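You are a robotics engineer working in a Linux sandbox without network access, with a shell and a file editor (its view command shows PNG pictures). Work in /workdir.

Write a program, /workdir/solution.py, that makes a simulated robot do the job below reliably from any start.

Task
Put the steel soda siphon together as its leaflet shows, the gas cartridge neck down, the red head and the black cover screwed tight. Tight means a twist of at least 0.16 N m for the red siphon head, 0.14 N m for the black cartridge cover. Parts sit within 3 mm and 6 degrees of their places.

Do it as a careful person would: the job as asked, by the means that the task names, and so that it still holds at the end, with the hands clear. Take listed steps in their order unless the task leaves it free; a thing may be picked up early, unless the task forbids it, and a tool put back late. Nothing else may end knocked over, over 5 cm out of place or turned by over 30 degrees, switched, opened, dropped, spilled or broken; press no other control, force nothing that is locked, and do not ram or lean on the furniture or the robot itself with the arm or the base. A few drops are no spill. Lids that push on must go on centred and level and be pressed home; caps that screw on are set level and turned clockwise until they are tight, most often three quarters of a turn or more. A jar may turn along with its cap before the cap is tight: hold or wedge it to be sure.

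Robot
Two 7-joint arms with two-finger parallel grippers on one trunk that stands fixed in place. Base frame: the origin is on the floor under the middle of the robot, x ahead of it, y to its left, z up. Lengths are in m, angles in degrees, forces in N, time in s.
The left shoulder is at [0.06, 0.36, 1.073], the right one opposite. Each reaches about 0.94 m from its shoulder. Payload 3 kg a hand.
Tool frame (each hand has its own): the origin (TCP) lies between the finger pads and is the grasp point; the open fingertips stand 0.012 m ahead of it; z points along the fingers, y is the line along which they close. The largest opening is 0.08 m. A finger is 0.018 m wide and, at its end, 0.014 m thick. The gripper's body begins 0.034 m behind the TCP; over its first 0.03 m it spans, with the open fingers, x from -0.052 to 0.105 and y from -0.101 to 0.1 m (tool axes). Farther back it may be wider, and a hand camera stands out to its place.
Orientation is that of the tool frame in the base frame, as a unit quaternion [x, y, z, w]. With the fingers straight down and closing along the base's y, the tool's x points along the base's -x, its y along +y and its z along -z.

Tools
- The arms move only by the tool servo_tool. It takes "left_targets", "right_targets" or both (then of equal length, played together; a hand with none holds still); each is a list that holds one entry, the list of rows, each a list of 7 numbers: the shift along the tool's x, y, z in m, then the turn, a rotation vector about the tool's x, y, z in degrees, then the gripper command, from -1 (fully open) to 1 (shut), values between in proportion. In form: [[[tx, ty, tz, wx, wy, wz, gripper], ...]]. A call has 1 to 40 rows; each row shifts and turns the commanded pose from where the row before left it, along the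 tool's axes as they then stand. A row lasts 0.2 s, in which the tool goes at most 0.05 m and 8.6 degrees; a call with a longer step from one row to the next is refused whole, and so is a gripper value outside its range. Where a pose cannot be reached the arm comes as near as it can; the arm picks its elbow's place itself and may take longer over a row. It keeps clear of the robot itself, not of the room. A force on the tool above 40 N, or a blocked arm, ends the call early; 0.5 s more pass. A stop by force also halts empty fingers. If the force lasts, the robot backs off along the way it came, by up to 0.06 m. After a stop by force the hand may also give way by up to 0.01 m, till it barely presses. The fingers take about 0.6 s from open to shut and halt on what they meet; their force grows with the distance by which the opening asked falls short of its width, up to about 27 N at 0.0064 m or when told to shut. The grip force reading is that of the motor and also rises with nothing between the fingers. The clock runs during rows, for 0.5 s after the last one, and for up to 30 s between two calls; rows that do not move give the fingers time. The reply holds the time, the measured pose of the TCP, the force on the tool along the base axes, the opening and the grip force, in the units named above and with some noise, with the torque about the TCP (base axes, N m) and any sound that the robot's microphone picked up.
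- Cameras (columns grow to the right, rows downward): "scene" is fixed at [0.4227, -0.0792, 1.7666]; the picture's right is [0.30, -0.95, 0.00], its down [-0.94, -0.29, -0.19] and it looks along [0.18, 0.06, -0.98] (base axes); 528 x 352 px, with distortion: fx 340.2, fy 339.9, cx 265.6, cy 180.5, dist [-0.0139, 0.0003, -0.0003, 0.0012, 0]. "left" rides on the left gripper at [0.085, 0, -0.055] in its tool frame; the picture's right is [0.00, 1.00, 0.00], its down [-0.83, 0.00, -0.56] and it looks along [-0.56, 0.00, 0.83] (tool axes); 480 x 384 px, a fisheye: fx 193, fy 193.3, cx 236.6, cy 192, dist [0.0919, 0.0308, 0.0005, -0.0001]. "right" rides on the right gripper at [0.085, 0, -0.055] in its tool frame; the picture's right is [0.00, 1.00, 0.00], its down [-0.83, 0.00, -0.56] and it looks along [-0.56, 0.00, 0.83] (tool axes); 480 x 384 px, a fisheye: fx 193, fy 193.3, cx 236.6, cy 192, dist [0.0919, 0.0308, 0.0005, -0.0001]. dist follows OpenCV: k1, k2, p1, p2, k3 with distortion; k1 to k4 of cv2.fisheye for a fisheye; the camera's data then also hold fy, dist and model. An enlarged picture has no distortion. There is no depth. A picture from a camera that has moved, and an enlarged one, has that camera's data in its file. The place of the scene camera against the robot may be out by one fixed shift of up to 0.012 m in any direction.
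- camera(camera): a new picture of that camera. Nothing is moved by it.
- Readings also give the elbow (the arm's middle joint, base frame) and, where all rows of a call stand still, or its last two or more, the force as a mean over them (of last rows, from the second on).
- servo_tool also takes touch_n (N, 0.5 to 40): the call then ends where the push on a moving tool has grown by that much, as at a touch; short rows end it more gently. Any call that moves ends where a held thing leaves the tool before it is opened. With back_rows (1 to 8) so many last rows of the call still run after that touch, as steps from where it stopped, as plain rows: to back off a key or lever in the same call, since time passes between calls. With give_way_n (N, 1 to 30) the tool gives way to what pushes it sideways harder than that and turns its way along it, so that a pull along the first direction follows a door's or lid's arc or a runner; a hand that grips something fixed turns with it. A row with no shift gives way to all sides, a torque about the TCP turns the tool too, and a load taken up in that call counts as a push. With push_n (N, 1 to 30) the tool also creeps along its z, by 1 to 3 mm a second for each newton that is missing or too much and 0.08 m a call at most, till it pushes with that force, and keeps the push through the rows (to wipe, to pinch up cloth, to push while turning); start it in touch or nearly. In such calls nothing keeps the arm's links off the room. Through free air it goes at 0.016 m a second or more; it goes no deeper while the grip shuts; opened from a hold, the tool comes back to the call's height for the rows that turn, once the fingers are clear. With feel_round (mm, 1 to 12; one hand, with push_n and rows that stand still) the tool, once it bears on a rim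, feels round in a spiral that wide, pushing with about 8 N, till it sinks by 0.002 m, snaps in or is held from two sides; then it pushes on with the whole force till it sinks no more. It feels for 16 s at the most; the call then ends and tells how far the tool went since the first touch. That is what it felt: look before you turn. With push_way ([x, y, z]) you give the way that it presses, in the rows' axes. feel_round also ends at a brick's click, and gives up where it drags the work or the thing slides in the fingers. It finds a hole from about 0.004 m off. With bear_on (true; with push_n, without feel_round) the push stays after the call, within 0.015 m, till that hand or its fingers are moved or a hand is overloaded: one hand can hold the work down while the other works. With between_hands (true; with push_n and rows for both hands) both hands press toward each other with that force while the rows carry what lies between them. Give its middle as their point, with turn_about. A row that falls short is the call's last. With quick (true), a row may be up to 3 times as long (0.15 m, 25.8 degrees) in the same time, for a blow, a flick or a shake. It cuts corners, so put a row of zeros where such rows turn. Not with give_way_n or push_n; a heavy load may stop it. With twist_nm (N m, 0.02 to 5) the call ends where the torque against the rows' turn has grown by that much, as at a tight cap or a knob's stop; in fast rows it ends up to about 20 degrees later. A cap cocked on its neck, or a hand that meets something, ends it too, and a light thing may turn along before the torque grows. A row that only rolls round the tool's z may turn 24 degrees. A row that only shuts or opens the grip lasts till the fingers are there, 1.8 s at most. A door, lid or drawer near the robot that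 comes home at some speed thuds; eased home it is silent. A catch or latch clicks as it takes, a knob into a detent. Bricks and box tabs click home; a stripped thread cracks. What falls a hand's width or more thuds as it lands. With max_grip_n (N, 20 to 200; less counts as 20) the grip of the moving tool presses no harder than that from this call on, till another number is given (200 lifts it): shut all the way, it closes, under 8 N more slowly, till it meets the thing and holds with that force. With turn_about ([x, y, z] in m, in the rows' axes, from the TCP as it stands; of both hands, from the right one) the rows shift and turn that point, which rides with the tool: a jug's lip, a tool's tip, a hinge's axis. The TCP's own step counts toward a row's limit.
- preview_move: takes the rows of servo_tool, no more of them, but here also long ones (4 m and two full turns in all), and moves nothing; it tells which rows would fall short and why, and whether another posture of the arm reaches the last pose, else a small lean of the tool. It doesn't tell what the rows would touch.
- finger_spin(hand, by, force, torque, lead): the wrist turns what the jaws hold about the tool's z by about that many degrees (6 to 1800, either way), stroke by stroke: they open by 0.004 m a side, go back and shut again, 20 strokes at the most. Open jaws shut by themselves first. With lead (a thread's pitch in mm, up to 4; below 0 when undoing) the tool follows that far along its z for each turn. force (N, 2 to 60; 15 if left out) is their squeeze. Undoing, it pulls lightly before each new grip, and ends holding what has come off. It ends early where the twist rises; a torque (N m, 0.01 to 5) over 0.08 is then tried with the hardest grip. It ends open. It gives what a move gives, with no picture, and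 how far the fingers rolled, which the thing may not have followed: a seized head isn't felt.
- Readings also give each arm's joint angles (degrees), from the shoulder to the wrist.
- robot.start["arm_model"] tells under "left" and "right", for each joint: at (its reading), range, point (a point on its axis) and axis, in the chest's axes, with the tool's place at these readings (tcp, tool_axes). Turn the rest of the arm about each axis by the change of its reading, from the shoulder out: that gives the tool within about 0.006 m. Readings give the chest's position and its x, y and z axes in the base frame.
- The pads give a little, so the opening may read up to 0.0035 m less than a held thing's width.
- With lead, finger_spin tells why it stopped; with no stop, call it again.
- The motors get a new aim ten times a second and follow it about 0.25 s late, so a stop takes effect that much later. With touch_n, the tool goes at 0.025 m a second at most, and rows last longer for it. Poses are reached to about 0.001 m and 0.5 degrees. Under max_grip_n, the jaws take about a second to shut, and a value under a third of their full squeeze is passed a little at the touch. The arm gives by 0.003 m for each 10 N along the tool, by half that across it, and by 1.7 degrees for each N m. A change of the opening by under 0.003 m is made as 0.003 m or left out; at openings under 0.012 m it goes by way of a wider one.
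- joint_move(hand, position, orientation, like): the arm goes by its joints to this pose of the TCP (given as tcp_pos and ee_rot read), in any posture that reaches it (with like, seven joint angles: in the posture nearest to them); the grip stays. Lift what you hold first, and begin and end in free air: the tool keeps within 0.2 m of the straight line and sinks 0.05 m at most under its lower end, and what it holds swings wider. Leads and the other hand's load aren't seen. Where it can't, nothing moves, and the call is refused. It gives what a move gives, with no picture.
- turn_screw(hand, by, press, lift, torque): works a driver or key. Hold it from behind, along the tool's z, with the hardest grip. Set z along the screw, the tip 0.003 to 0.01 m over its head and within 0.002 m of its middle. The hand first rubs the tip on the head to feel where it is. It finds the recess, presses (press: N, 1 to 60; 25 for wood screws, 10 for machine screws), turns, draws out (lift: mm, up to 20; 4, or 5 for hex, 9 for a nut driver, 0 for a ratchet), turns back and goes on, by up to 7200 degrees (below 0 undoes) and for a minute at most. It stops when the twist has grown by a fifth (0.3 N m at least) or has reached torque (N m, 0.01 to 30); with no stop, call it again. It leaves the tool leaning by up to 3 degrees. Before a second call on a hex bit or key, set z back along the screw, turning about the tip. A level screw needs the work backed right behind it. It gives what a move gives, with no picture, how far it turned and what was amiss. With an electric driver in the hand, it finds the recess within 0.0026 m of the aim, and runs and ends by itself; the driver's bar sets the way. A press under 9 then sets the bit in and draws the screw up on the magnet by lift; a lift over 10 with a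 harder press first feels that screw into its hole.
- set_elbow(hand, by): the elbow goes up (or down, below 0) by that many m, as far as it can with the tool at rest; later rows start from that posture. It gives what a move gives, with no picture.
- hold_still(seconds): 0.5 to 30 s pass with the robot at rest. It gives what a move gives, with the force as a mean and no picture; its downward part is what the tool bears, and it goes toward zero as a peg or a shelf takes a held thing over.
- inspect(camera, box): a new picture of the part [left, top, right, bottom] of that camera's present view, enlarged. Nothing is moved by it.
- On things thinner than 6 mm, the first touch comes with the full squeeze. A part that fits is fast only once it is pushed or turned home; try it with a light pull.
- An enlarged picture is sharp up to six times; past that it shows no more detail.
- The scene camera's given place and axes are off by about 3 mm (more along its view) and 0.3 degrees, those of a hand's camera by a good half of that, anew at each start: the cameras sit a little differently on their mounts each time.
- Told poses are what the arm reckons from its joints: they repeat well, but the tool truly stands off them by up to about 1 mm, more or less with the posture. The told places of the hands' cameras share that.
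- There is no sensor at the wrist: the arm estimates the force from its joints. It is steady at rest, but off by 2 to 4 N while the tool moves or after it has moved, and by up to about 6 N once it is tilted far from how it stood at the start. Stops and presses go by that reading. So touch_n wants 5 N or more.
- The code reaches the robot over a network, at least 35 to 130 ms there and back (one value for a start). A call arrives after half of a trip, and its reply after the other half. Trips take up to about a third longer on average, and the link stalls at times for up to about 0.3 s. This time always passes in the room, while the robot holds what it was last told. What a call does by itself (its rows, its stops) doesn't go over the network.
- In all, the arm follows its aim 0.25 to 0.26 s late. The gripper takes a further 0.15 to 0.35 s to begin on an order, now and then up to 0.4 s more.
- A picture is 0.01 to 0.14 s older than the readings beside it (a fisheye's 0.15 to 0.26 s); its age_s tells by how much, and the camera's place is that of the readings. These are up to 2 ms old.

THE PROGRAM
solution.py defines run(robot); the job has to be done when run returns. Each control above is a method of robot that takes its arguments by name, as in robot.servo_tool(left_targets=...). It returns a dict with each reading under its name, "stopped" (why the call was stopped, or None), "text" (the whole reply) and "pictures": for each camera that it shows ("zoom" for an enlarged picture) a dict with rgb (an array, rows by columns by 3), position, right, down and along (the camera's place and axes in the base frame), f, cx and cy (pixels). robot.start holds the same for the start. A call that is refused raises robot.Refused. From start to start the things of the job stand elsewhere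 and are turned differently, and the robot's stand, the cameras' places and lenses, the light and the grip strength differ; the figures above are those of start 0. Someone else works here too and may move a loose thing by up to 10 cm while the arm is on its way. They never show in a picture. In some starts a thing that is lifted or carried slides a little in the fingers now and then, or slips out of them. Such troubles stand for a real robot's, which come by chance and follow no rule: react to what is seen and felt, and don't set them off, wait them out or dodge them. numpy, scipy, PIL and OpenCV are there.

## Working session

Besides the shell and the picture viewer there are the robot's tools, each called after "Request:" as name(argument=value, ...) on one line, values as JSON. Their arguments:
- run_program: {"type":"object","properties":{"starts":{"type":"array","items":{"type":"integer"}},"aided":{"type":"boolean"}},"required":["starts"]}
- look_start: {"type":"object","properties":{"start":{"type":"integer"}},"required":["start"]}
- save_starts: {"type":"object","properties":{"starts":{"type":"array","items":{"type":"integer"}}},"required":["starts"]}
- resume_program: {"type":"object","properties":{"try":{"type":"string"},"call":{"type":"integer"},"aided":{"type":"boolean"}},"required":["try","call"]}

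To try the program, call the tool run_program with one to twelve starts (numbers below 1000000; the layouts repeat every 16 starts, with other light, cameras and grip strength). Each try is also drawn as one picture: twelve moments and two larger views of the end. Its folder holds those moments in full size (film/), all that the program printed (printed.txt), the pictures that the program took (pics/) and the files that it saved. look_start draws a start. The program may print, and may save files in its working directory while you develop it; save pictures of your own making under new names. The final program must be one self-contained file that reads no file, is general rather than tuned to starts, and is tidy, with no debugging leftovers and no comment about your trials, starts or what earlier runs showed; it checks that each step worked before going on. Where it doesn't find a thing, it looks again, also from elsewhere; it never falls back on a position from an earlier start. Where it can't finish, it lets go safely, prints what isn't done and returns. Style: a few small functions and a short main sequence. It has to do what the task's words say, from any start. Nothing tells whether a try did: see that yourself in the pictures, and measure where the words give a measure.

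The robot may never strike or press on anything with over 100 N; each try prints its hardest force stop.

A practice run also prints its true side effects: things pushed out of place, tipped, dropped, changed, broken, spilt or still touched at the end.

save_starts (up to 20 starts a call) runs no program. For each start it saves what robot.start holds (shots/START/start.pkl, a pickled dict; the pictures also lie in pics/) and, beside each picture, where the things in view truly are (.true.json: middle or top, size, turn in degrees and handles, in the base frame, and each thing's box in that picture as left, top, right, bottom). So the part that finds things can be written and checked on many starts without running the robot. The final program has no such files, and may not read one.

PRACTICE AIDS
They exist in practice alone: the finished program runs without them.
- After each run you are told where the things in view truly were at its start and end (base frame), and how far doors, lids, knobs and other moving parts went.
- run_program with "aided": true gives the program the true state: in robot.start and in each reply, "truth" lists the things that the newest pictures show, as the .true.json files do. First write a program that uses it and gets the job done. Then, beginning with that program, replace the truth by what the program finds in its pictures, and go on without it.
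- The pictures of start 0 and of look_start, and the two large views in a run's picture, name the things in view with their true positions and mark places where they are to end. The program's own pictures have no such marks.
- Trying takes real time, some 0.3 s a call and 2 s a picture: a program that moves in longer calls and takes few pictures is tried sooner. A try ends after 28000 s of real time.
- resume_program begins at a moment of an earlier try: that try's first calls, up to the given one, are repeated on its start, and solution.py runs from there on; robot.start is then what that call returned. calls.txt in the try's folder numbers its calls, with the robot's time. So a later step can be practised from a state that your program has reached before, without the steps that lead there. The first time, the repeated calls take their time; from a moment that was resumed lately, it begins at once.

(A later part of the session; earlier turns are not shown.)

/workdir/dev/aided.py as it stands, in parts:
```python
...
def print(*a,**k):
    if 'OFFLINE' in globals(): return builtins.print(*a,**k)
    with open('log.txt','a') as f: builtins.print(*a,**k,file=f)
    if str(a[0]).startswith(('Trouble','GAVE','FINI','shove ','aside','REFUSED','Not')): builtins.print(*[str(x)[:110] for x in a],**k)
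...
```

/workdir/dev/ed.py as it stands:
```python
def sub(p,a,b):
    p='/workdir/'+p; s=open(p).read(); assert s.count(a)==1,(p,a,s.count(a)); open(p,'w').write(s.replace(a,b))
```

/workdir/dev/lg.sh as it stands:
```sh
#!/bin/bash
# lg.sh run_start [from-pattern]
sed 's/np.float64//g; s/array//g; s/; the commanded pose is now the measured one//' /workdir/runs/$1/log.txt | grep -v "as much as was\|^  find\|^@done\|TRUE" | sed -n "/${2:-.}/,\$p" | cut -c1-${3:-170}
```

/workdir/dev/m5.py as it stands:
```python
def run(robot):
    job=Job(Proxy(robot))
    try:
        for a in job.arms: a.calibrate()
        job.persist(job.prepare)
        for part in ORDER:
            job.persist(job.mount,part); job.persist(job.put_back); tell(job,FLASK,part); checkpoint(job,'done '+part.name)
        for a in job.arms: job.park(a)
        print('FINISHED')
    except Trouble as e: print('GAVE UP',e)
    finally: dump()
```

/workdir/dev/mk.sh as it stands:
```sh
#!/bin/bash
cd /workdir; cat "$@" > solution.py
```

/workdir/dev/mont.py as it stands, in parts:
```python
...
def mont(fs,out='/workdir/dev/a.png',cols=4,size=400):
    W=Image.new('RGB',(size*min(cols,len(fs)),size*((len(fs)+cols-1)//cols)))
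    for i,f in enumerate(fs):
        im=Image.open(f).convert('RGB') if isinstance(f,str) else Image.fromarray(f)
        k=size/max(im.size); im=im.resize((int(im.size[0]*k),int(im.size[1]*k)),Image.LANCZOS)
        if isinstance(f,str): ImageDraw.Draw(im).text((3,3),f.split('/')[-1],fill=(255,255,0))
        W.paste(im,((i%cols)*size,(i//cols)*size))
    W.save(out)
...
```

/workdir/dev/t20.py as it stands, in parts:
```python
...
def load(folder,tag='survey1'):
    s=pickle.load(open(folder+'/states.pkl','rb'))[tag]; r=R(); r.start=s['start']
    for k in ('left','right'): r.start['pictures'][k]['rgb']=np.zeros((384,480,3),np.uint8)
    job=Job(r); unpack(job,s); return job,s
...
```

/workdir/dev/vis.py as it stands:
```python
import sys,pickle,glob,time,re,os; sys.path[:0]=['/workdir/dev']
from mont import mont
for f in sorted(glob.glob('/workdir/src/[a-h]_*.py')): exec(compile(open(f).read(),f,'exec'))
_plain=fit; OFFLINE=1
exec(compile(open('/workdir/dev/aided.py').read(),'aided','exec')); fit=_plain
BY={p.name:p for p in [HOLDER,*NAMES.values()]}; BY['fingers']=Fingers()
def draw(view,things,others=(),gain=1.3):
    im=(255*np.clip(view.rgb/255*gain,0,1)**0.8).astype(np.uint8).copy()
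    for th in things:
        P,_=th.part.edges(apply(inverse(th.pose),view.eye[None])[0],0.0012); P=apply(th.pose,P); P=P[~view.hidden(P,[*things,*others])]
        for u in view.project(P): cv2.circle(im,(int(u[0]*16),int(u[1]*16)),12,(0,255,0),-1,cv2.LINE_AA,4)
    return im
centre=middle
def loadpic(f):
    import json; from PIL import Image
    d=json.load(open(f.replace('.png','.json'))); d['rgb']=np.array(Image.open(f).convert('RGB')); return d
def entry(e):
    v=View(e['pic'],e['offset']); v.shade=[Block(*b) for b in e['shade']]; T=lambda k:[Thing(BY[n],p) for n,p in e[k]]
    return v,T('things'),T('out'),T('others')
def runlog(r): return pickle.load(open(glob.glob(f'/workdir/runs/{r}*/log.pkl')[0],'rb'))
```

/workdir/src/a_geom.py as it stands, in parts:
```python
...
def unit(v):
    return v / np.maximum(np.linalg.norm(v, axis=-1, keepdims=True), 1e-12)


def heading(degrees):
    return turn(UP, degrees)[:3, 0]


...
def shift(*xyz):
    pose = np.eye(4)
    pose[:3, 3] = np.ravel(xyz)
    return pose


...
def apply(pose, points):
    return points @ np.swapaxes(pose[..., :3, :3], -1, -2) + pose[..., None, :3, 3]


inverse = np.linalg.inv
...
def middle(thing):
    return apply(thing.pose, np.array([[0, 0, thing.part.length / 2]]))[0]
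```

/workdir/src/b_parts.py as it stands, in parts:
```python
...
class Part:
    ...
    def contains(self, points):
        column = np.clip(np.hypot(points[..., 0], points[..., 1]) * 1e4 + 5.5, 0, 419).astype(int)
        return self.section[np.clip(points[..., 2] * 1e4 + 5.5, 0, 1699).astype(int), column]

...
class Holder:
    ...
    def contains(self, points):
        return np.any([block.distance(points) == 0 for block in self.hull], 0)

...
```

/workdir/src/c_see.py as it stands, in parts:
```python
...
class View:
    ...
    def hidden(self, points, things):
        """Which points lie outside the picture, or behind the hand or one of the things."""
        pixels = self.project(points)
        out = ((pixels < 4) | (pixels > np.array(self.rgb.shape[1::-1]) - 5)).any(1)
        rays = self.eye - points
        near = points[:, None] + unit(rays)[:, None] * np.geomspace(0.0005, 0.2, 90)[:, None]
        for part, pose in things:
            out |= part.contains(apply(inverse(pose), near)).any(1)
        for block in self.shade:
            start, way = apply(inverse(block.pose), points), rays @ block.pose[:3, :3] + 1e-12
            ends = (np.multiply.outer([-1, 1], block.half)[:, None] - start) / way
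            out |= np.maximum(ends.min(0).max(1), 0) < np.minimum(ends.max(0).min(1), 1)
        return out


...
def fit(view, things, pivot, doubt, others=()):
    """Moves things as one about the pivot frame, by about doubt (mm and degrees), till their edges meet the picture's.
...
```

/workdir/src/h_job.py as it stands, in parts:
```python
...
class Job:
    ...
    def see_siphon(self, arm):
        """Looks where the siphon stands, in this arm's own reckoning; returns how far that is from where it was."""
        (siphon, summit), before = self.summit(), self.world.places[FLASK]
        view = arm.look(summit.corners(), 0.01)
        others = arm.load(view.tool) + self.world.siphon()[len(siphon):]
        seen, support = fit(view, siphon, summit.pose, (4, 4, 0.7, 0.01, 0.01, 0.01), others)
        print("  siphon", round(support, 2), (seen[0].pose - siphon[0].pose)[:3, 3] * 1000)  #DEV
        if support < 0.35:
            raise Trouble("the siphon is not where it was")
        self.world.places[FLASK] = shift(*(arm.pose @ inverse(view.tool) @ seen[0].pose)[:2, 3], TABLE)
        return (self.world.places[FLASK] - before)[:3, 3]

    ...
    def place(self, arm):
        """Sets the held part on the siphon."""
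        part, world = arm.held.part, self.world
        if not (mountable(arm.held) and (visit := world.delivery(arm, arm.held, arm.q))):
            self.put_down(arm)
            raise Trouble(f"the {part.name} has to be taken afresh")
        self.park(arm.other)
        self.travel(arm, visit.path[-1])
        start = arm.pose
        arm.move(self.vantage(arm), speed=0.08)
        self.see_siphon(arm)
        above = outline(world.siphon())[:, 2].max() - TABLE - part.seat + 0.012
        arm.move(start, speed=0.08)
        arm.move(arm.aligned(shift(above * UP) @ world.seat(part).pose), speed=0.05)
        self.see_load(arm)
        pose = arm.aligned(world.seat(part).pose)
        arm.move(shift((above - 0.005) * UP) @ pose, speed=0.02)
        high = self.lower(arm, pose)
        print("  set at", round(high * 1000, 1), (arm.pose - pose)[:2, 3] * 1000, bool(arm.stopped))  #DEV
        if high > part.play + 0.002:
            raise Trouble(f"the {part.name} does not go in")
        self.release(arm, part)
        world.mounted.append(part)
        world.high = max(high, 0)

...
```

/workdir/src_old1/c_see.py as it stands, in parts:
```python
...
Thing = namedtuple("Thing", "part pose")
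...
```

```bash
cd /workdir; for s in 49 52 57 55 50 58; do echo "== $s"; dev/lg.sh 043_start$s . 200 | grep -n "^STOP\|SOUND\|Trouble\|REFUSED\|^shove\|^aside\|put down\|SURVEY"; done; dev/lg.sh 043_start58 "fetch red" 150 | head -70
```

```text
== 49
3:SURVEY errors  flask 1/0 leeve 1/0  tube 1/0 asket 2/0 valve 1/0 ridge 1/0  head 3/0 cover 1/0 holder 2
89:shove flask left 15 [-0.12  0.    0.01] [-0.12  0.12  0.01] 1.13
94:shove tube holder left 0 [-0.02 -0.03  0.01] [-0.04 -0.06  0.01] 0.28
108:shove tube holder left 0 [0.02 0.03 0.01] [0.04 0.06 0.01] 0.35
110:aside black cover left -135 3.97
114:  put down [ 0.66 -0.09  0.76] [0.81 0.59 0.  ] 3.56
== 52
3:SURVEY errors  flask 1/0 leeve 2/0  tube 1/0 asket 1/0 valve 1/0 ridge 2/0  head 4/0 cover 0/0 holder 1
6:shove flask right 15 [-0.01  0.02  0.01] [-0.02  0.04  0.01] 0.09
9:STOP 69 servo_tool stopped in row 8 (right hand): the held thing left the tool
10:Trouble: stopped in row 8 (right hand): the held thing left the tool
11:SURVEY errors  flask 3/0 leeve 1/0  tube 3/0 asket 1/0 valve 1/0 ridge 1/0  head 3/0 cover 1/0 holder 1
14:shove flask right 0 [-0.   -0.2   0.05] [-0.12 -0.2   0.05] 0.17
19:STOP 158 servo_tool stopped in row 1 (right hand): the force on the tool passed its limit at 40 N (the readings are from after the stop)
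81:aside brass valve right -60 5.05
85:  put down [ 0.61 -0.14  0.75] [0.81 0.59 0.  ] 8.82
== 57
3:SURVEY errors  flask 2/0 leeve 3/0  tube 3/0 asket 2/0 valve 2/0 ridge 2/0  head 2/0 cover 1/0 holder 4
6:shove flask right 15 [-0.16  0.    0.05] [-0.16  0.18  0.05] 0.12
105:Trouble: the siphon is not where it was
106:SURVEY errors  flask 2/0 holder 1
== 55
3:SURVEY errors  flask 3/0 leeve 2/0  tube 1/0 asket 3/0 valve 2/0 ridge 3/0  head 2/1 cover 2/0 holder 3
6:shove flask right 0 [-0.02  0.04  0.01] [-0.04  0.08  0.01] 0.09
35:Trouble: the gasket is not where it was
36:SURVEY errors  flask 3/0 asket 2/0 valve 2/0 ridge 4/0  head 2/0 cover 2/0 holder 2
== 50
3:SURVEY errors  flask 2/0 leeve 3/0  tube 4/0 asket 1/0 valve 1/0 ridge 0/0  head 4/0 cover 1/0 holder 6
6:shove flask left 0 [-0.06 -0.02  0.01] [-0.12 -0.04  0.01] 0.09
88:shove flask left -15 [0.   0.09 0.01] [0.   0.18 0.01] 1.09
== 58
3:SURVEY errors  flask 1/0 leeve 2/0  tube 2/0 asket 2/0 valve 2/0 ridge 0/0  head 4/0 cover 2/1 holder 3
6:shove flask left 0 [0.01 0.02 0.01] [0.02 0.04 0.01] 0.07
21:STOP 107 servo_tool stopped in row 4 (left hand): the force on the tool passed its limit at 40 N (the readings are from after the stop)
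fetch red head left lean -75 3.02
  close 0.72 [-2.86  0.01  0.  ]
  gap 0.0235 29.0
  load [((0.75), (0.5), ([ 0.1 , -0.14, -0.09])), ((0.76), (0.5), ([ 0.02, -0.1 , -0.09])), ((0.75), (0.5), ([ 0.05, -0.11, -0.09]))]
  vantage [ 0.   -0.04  0.   40.  ] 1.13
  siphon 0.44 [ 0.99 -0.   -0.58]
  load [((0.7), (0.2), ([ 0.05,  0.02, -0.  ])), ((0.71), (0.2), ([0.05, 0.02, 0.05])), ((0.71), (0.2), ([0.05, 0.02, 0.04]))]
  set at 8.6 [ 0.85 -0.76] True
@set red head call 215
  top 0.67 [ 0.37 -0.84 -0.65] 0.3
  gap 0.0241 29.2
  stroke 246 2.2 -0.01 False
  top 0.67 [ 0.34  0.47 -2.09] 0.3
  gap 0.0241 29.0
  stroke 246 2.5 0.05 False
  top 0.68 [ 1.69  1.45 -1.81] 0.4
  gap 0.0241 29.1
  stroke 236 2.5 -0.17 False
  top 0.66 [ 1.57  1.84 -1.82] 0.4
  gap 0.0241 29.7
  stroke 236 2.1 -0.11 False
  top 0.67 [ 0.51  1.82 -2.01] 0.3
  gap 0.0241 29.1
  stroke 60 1.0 0.12 True
  top 0.66 [ 1.69  1.28 -0.95] 0.3
  gap 0.0241 29.1
  stroke 45 2.8 0.15 True
  top 0.67 [ 0.45 -1.62 -0.55] 0.4
  press 15 0.1 [-1.5, 1.0, 16.4]
  press 28 0.2 [-4.8, 1.8, 28.7]
fetch brass valve left lean -15 1.6
  close 0.74 [-2.81 -0.41  0.  ]
  gap 0.0167 29.2
  load [((0.76), (0.2), ([-0.2 , -0.63,  0.34])), ((0.76), (0.2), ([-0.2 , -0.63,  0.35])), ((0.76), (0.2), ([-0.2 , -0.63,  0.36]))]
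  vantage [ 0.04 -0.04  0.   20.  ] 0.76
  siphon 0.55 [-0.41  0.02 -0.33]
  load [((0.72), (0.0), ([-0.03,  0.01, -0.01])), ((0.73), (0.0), ([-0.03,  0.01, -0.01])), ((0.73), (0.1), ([-0.03,  0.  , -0.03]))]
  set at 0.1 [ 0.6  -0.02] True
@set brass valve call 317
  top 0.79 [-0.11  0.32  0.02] 0.2
  press 15 0.4 [-3.9, 1.6, 13.6]
  press 28 0.2 [-6.7, 3.0, 28.2]
fetch gas cartridge left lean -45 2.28
  close 0.81 [-0.2  -0.02  0.  ]
  gap 0.017 29.2
  load [((0.74), (0.7), ([0.2 , 0.26, 0.99])), ((0.74), (0.8), ([0.2 , 0.27, 0.85])), ((0.72), (0.8), ([0.21, 0.27, 0.87]))]
  vantage [ 0.   -0.04  0.   40.  ] 0.93
  siphon 0.58 [ 1.2  -0.31 -0.27]
  load [((0.83), (0.1), ([ 0.  , -0.01, -0.14])), ((0.84), (0.1), ([ 0.  , -0.01, -0.15])), ((0.85), (0.1), ([ 0.  , -0.02, -0.2 ]))]
  set at 14.9 [-0.03 -0.25] True
@set gas cartridge call 355
  top 0.71 [-0.19  0.13 -0.25] 0.1
  press 15 9.6 [-1.0, 1.1, 15.2]
  press 28 -0.7 [0.2, 2.2, 24.4]
fetch black cover left lean -90 3.17
  close 0.74 [-3.06 -0.84  0.  ]
  gap 0.0299 29.2
  load [((0.71), (0.1), ([ 0.1 ,  0.01, -0.17])), ((0.72), (0.1), ([ 0.08,  0.11, -0.06])), ((0.72), (0.3), ([ 0.11, -0.17, -0.26]))]
  vantage [ 0.   -0.08  0.   40.  ] 1.4
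  siphon 0.57 [ 0.75  0.4  -1.04]
  load [((0.69), (0.1), ([ 0.54,  2.06, -3.08])), ((0.71), (0.1), ([ 0.58,  2.29, -3.28])), ((0.72), (0.2), ([ 0.57,  2.31, -3.27]))]
  set at 4.5 [1.12 0.12] True
@set black cover call 396
  top 0.63 [ 0.36 -1.09  0.76] 0.1
  gap 0.0313 28.9
  stroke 251 2.0 -0.03 False
  top 0.64 [-0.12 -0.14 -1.35] 0.2
  gap 0.0309 29.2
  stroke 250 2.0 -0.09 False
  top 0.67 [ 1.43  1.21 -1.35] 0.0
```

View /workdir/runs/043_start49/film.png

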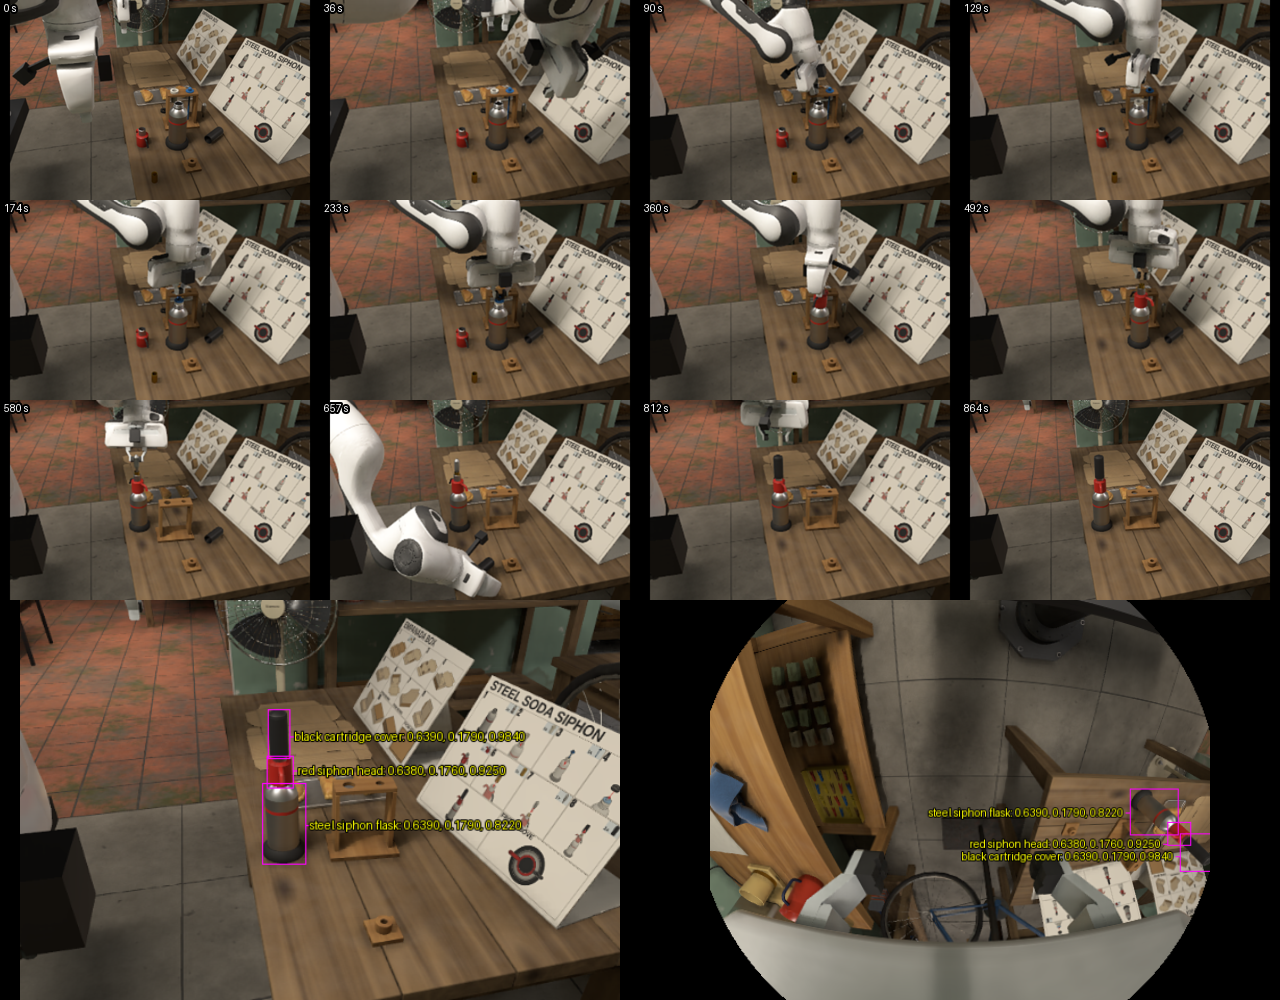

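```bash
cd /workdir; sed -n 100,112p runs/043_start58/calls.txt | cut -c1-260; dev/lg.sh 043_start58 "fetch white" 150 | head -18; echo; sed -n 152,161p runs/043_start52/calls.txt | cut -c1-260; dev/lg.sh 043_start52 "shove flask" 150 | head -26; echo; dev/lg.sh 043_start57 "fetch black" 150 | head -16; grep -h "  siphon" runs/043*/log.txt | awk '{print $2}' | sort | uniq -c | head -30 | tr '\n' ' '
```

```text
100 123.4 s hold_still
101 123.4 s inspect
102 125.1 s servo_tool
103 126.3 s servo_tool
104 128.2 s servo_tool
105 130.3 s servo_tool
106 132.5 s servo_tool
107 133.8 s servo_tool
108 134.7 s servo_tool
109 136.1 s servo_tool
110 137.3 s servo_tool
111 137.4 s camera
112 140.2 s joint_move
fetch white sleeve left lean 0 1.98
  close 0.83 [-2.22 -1.    0.  ]
  gap 0.0279 29.1
  load [((0.82), (0.6), ([-0.3 ,  0.07, -0.08])), ((0.84), (0.6), ([-0.26,  0.05, -0.13])), ((0.84), (0.6), ([-0.29,  0.07, -0.1 ]))]
  vantage [ 0.04 -0.04  0.    0.  ] 0.82
  siphon 0.69 [ 0.6   0.49 -0.53]
  load [((0.77), (0.1), ([-0.03,  0.07, -0.35])), ((0.78), (0.1), ([-0.04,  0.08, -0.34])), ((0.78), (0.1), ([-0.03,  0.08, -0.36]))]
  set at -0.3 [ 0.55 -0.5 ] True
@set white sleeve call 96
  top 0.74 [ 0.55 -0.09 -0.46] 0.2
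  press 15 -0.3 [-2.6, -0.1, 12.1]
  press 28 -0.3 [-8.5, 1.4, 29.2]
STOP 107 servo_tool stopped in row 4 (left hand): the force on the tool passed its limit at 40 N (the readings are from after the stop)
fetch blue riser tube left lean -30 1.8
  close 0.87 [-1.82 -1.66  0.  ]
  gap 0.0116 28.9
  load [((0.82), (0.2), ([-0.97, -1.11, -0.13])), ((0.82), (0.2), ([-0.98, -1.11, -0.14])), ((0.82), (0.2), ([-0.98, -1.11, -0.14]))]
  vantage [ 0.   -0.04  0.   20.  ] 1.26

152 198.4 s joint_move
153 199.2 s servo_tool
154 199.9 s servo_tool
155 201.0 s hold_still
156 201.0 s inspect
157 204.4 s servo_tool
158 205.4 s servo_tool
159 206.6 s servo_tool
160 208.3 s servo_tool
161 209.4 s hold_still
shove flask right 15 [-0.01  0.02  0.01] [-0.02  0.04  0.01] 0.09
  siphon 0.75 [0.95 0.61 0.73]
  gap 0.0309 24.8
STOP 69 servo_tool stopped in row 8 (right hand): the held thing left the tool
Trouble: stopped in row 8 (right hand): the held thing left the tool
SURVEY errors  flask 3/0 leeve 1/0  tube 3/0 asket 1/0 valve 1/0 ridge 1/0  head 3/0 cover 1/0 holder 1
@survey2 call 134
  shoves flask now 31.3 best [21.34] 127
shove flask right 0 [-0.   -0.2   0.05] [-0.12 -0.2   0.05] 0.17
  siphon 0.76 [-2.31 -0.67  0.49]
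  gap 0.0303 24.7
fetch white sleeve right lean 0 2.14
  close 0.8 [-1.16 -0.5   0.  ]
STOP 158 servo_tool stopped in row 1 (right hand): the force on the tool passed its limit at 40 N (the readings are from after the stop)
  gap 0.0289 24.5
  load [((0.79), (0.8), ([-0.73, -0.06,  1.92])), ((0.79), (0.8), ([-0.72, -0.06,  1.91])), ((0.78), (0.8), ([-0.72, -0.05,  1.91]))]
  vantage [0.04 0.04 0.   0.  ] 0.87
  siphon 0.68 [-0.13 -1.36  0.42]
  load [((0.78), (0.0), ([-0.03, -0.02,  0.04])), ((0.79), (0.0), ([-0.02, -0.01,  0.03])), ((0.78), (0.0), ([-0.03, -0.02,  0.05]))]
  set at 0.6 [ 0.14 -0.08] True
@set white sleeve call 174
  top 0.73 [-0.02  0.09  0.05] 0.2
  press 15 0.7 [-2.6, -0.9, 13.8]
  press 28 0.7 [-7.9, -2.2, 28.1]
fetch blue riser tube right lean -30 1.95
  close 0.87 [-2.01 -0.52  0.  ]

fetch black cover right lean -90 3.25
  close 0.57 [-0.9  -0.37  0.  ]
  gap 0.03 23.4
  load [((0.6), (0.3), ([1.03, 0.13, 0.79])), ((0.61), (1.5), ([ 0.83, -0.17, -0.03])), ((0.62), (0.6), ([1.13, 0.16, 0.81]))]
  vantage [-0.04  0.04  0.   40.  ] 1.8
  siphon 0.27 [ 1.68 -0.97 -0.04]
Trouble: the siphon is not where it was
SURVEY errors  flask 2/0 holder 1
@survey2 call 431
  vantage [ 0.   -0.08  0.   40.  ] 1.48
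  siphon 0.5 [-0.33 -1.19  0.09]
  load [((0.58), (0.2), ([ 0.2 ,  1.98, -0.68])), ((0.73), (2.4), ([0.04, 2.03, 0.03])), ((0.65), (0.9), ([ 0.09,  2.9 , -1.17]))]
  set at 5.7 [ 0.15 -0.75] True
@set black cover call 446
  top 0.7 [-0.49 -0.43  0.25] 0.2
  gap 0.0316 23.9
      1 0.27       1 0.37       1 0.42       2 0.43       2 0.44       1 0.46       1 0.47       2 0.49       4 0.5       1 0.51       3 0.52       1 0.53       2 0.54       4 0.55       2 0.56       1 0.57       6 0.58       2 0.6       2 0.62       2 0.63       1 0.66       2 0.68       1 0.69       1 0.71       1 0.72       2 0.73       1 0.75       1 0.76 
```

```bash
cd /workdir/dev; cat showfits.py; cat mont.py; cat > t28.py <<'P'
from vis import *
# weakest siphon fits of a run
ims=[]
for f in sorted(glob.glob(f'/workdir/runs/{sys.argv[1]}*/log.pkl')):
    for k,e in enumerate(pickle.load(open(f,'rb'))):
        if e['things'][0][0]=='flask' and tuple(e['doubt'])[:3]==(4,4,0.7): ims.append((e['support'],f[-16:-8],k,e))
ims.sort(key=lambda t:t[0]); out=[]
for s,f,k,e in ims[:12]:
    v,a,b,o=entry(e); im=draw(v,b,o); cv2.putText(im,f'{f} {k} {s:.2f}',(5,25),0,0.8,(255,255,0),2); out.append(im)
mont(out,cols=4,size=360)
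P
python3 t28.py 043
```

```text
from vis import *
L=runlog(sys.argv[1]); idx=[int(a) for a in sys.argv[2:]] or range(len(L)); ims=[]
for i in idx:
    v,th,out,oth=entry(L[i]); im=draw(v,out,oth); cv2.putText(im,f"{i} q={L[i]['support']:.2f}",(5,25),0,0.8,(255,255,0),2); ims.append(im)
n=len(ims); mont(ims,cols=4 if n<=12 else 6,size=480 if n<=8 else 400 if n<=12 else 320)
import sys,glob
from PIL import Image, ImageDraw
def mont(fs,out='/workdir/dev/a.png',cols=4,size=400):
    W=Image.new('RGB',(size*min(cols,len(fs)),size*((len(fs)+cols-1)//cols)))
    for i,f in enumerate(fs):
        im=Image.open(f).convert('RGB') if isinstance(f,str) else Image.fromarray(f)
        k=size/max(im.size); im=im.resize((int(im.size[0]*k),int(im.size[1]*k)),Image.LANCZOS)
        if isinstance(f,str): ImageDraw.Draw(im).text((3,3),f.split('/')[-1],fill=(255,255,0))
        W.paste(im,((i%cols)*size,(i//cols)*size))
    W.save(out)
if __name__=='__main__':
    mont(sys.argv[3:],cols=int(sys.argv[1]),size=int(sys.argv[2]))
```

View /workdir/dev/a.png

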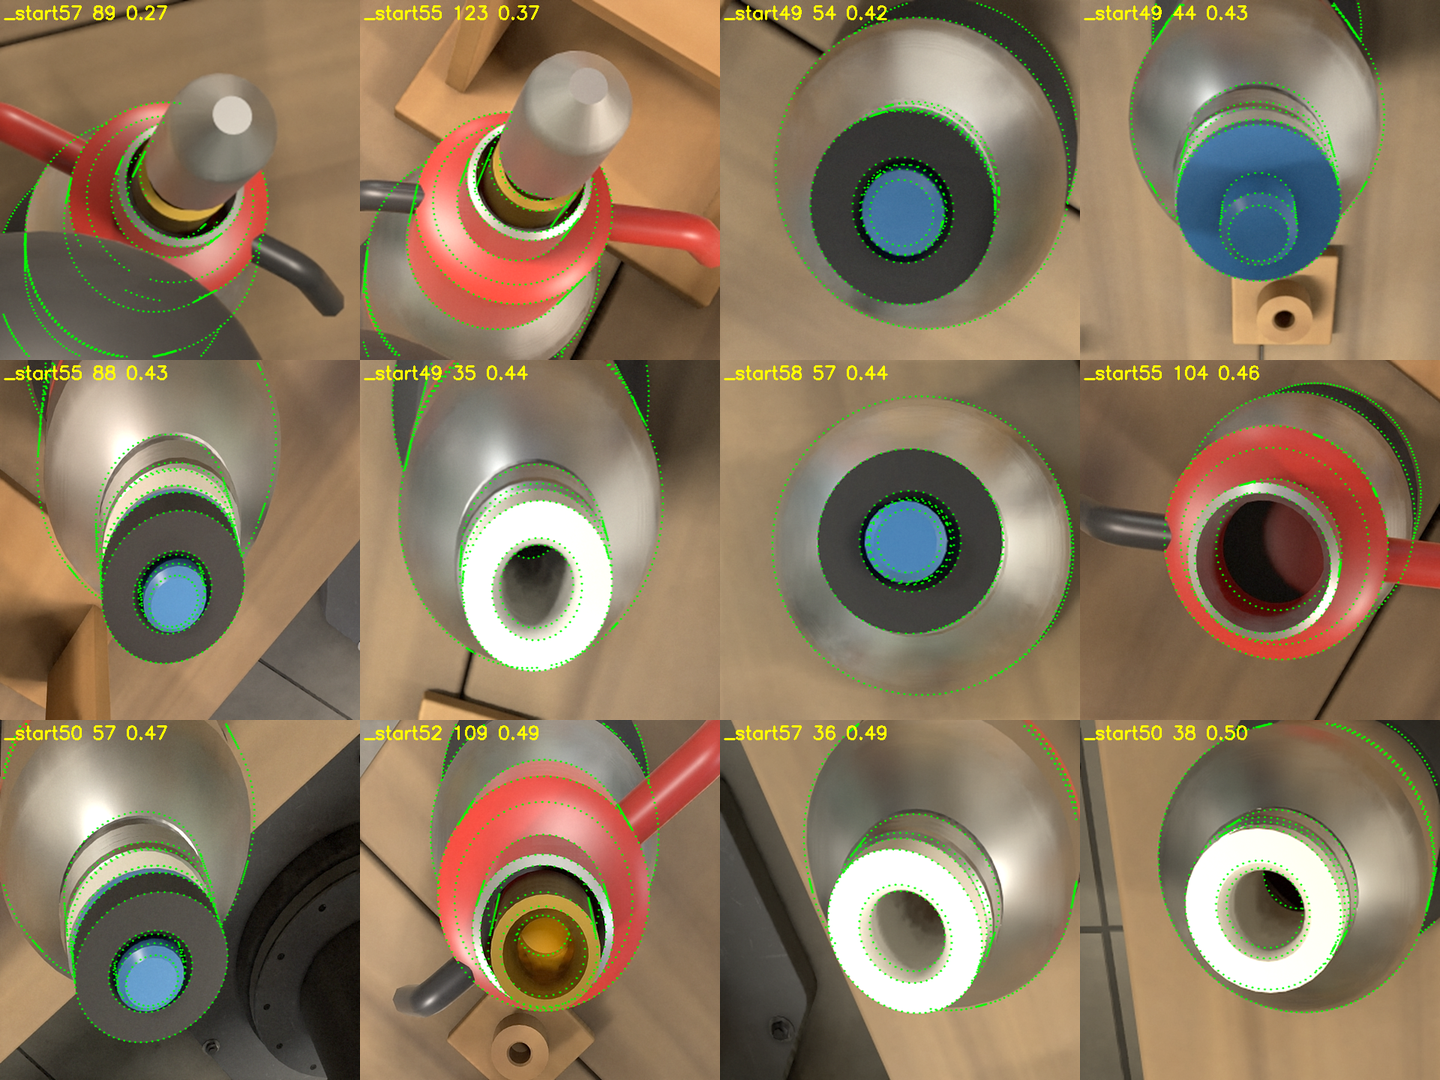

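```bash
cd /workdir; python3 - <<'P'
import sys; sys.path.insert(0,'dev')
from ed import sub
sub('src/c_see.py','''        near = points[:, None] + unit(rays)[:, None] * np.geomspace(0.0005, 0.2, 90)[:, None]
        for part, pose in things:
            out |= part.contains(apply(inverse(pose), near)).any(1)
''','''        for thing in things:
            size = 0.02 + 0.55 * thing.part.length
            nearest = np.maximum(np.linalg.norm(points - middle(thing), axis=1, keepdims=True) - size, 0.0005)
            passed = points[:, None] + unit(rays)[:, None] * (nearest + 2 * size * np.linspace(0, 1, 90) ** 2)[..., None]
            out |= thing.part.contains(apply(inverse(thing.pose), passed)).any(1)
''')
sub('src/h_job.py','''        if high > part.play + 0.002:
''','''        if high > part.play + 0.002 or not arm.stopped:
''')
P
cd dev; cat > t29.py <<'P'
from vis import *
rng=np.random.default_rng(1); good=[];bad=[];dev=[]
for f in sorted(glob.glob(f'/workdir/runs/{sys.argv[1]}*/log.pkl')):
    for k,e in enumerate(pickle.load(open(f,'rb'))):
        if e['things'][0][0]=='flask' and tuple(e['doubt'])[:3]==(4,4,0.7):
            v,a,b,o=entry(e); s,q=fit(v,a,e['pivot'],e['doubt'],o); good.append(round(q,2)); dev.append(np.linalg.norm((s[0].pose-b[0].pose)[:2,3])*1000)
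            d=shift(heading(rng.uniform(0,360))*rng.uniform(0.012,0.05))
            s2,q=fit(v,[Thing(t.part,d@t.pose) for t in a],d@e['pivot'],e['doubt'],o); err=np.linalg.norm((s2[0].pose-s[0].pose)[:2,3])
            if err>0.0015: bad.append(round(q,2))
print(np.sort(good)); print(np.sort(bad)); print(np.sort(dev)[-5:])
P
python3 t29.py 043
```

```text
[0.39 0.42 0.43 0.43 0.44 0.44 0.46 0.47 0.48 0.49 0.49 0.5  0.5  0.5  0.5  0.51 0.51 0.52 0.53 0.53 0.53 0.54 0.55 0.55 0.55 0.55 0.56 0.56 0.57 0.57 0.58 0.58 0.58 0.58 0.58 0.6  0.6  0.62 0.62
 0.63 0.63 0.66 0.68 0.68 0.69 0.71 0.72 0.73 0.73 0.75 0.76]
[0.09 0.1  0.11 0.11 0.11 0.11 0.11 0.11 0.12 0.12 0.12 0.12 0.12 0.12 0.12 0.12 0.12 0.13 0.13 0.13 0.13 0.13 0.13 0.13 0.13 0.13 0.13 0.14 0.14 0.14 0.15 0.15 0.15 0.15 0.16 0.16 0.16 0.17 0.17
 0.17 0.17 0.17 0.17 0.18 0.18 0.18 0.19 0.2  0.22 0.23 0.34]
[0.01 0.01 0.02 0.02 0.29]
```

```bash
cd /workdir; sed -i 's/if support < 0.35:/if support < 0.3:/' src/h_job.py; dev/mk.sh src/[a-h]_*.py dev/aided.py dev/m5.py; cp -r src src_043
```

```text
(no output)
```

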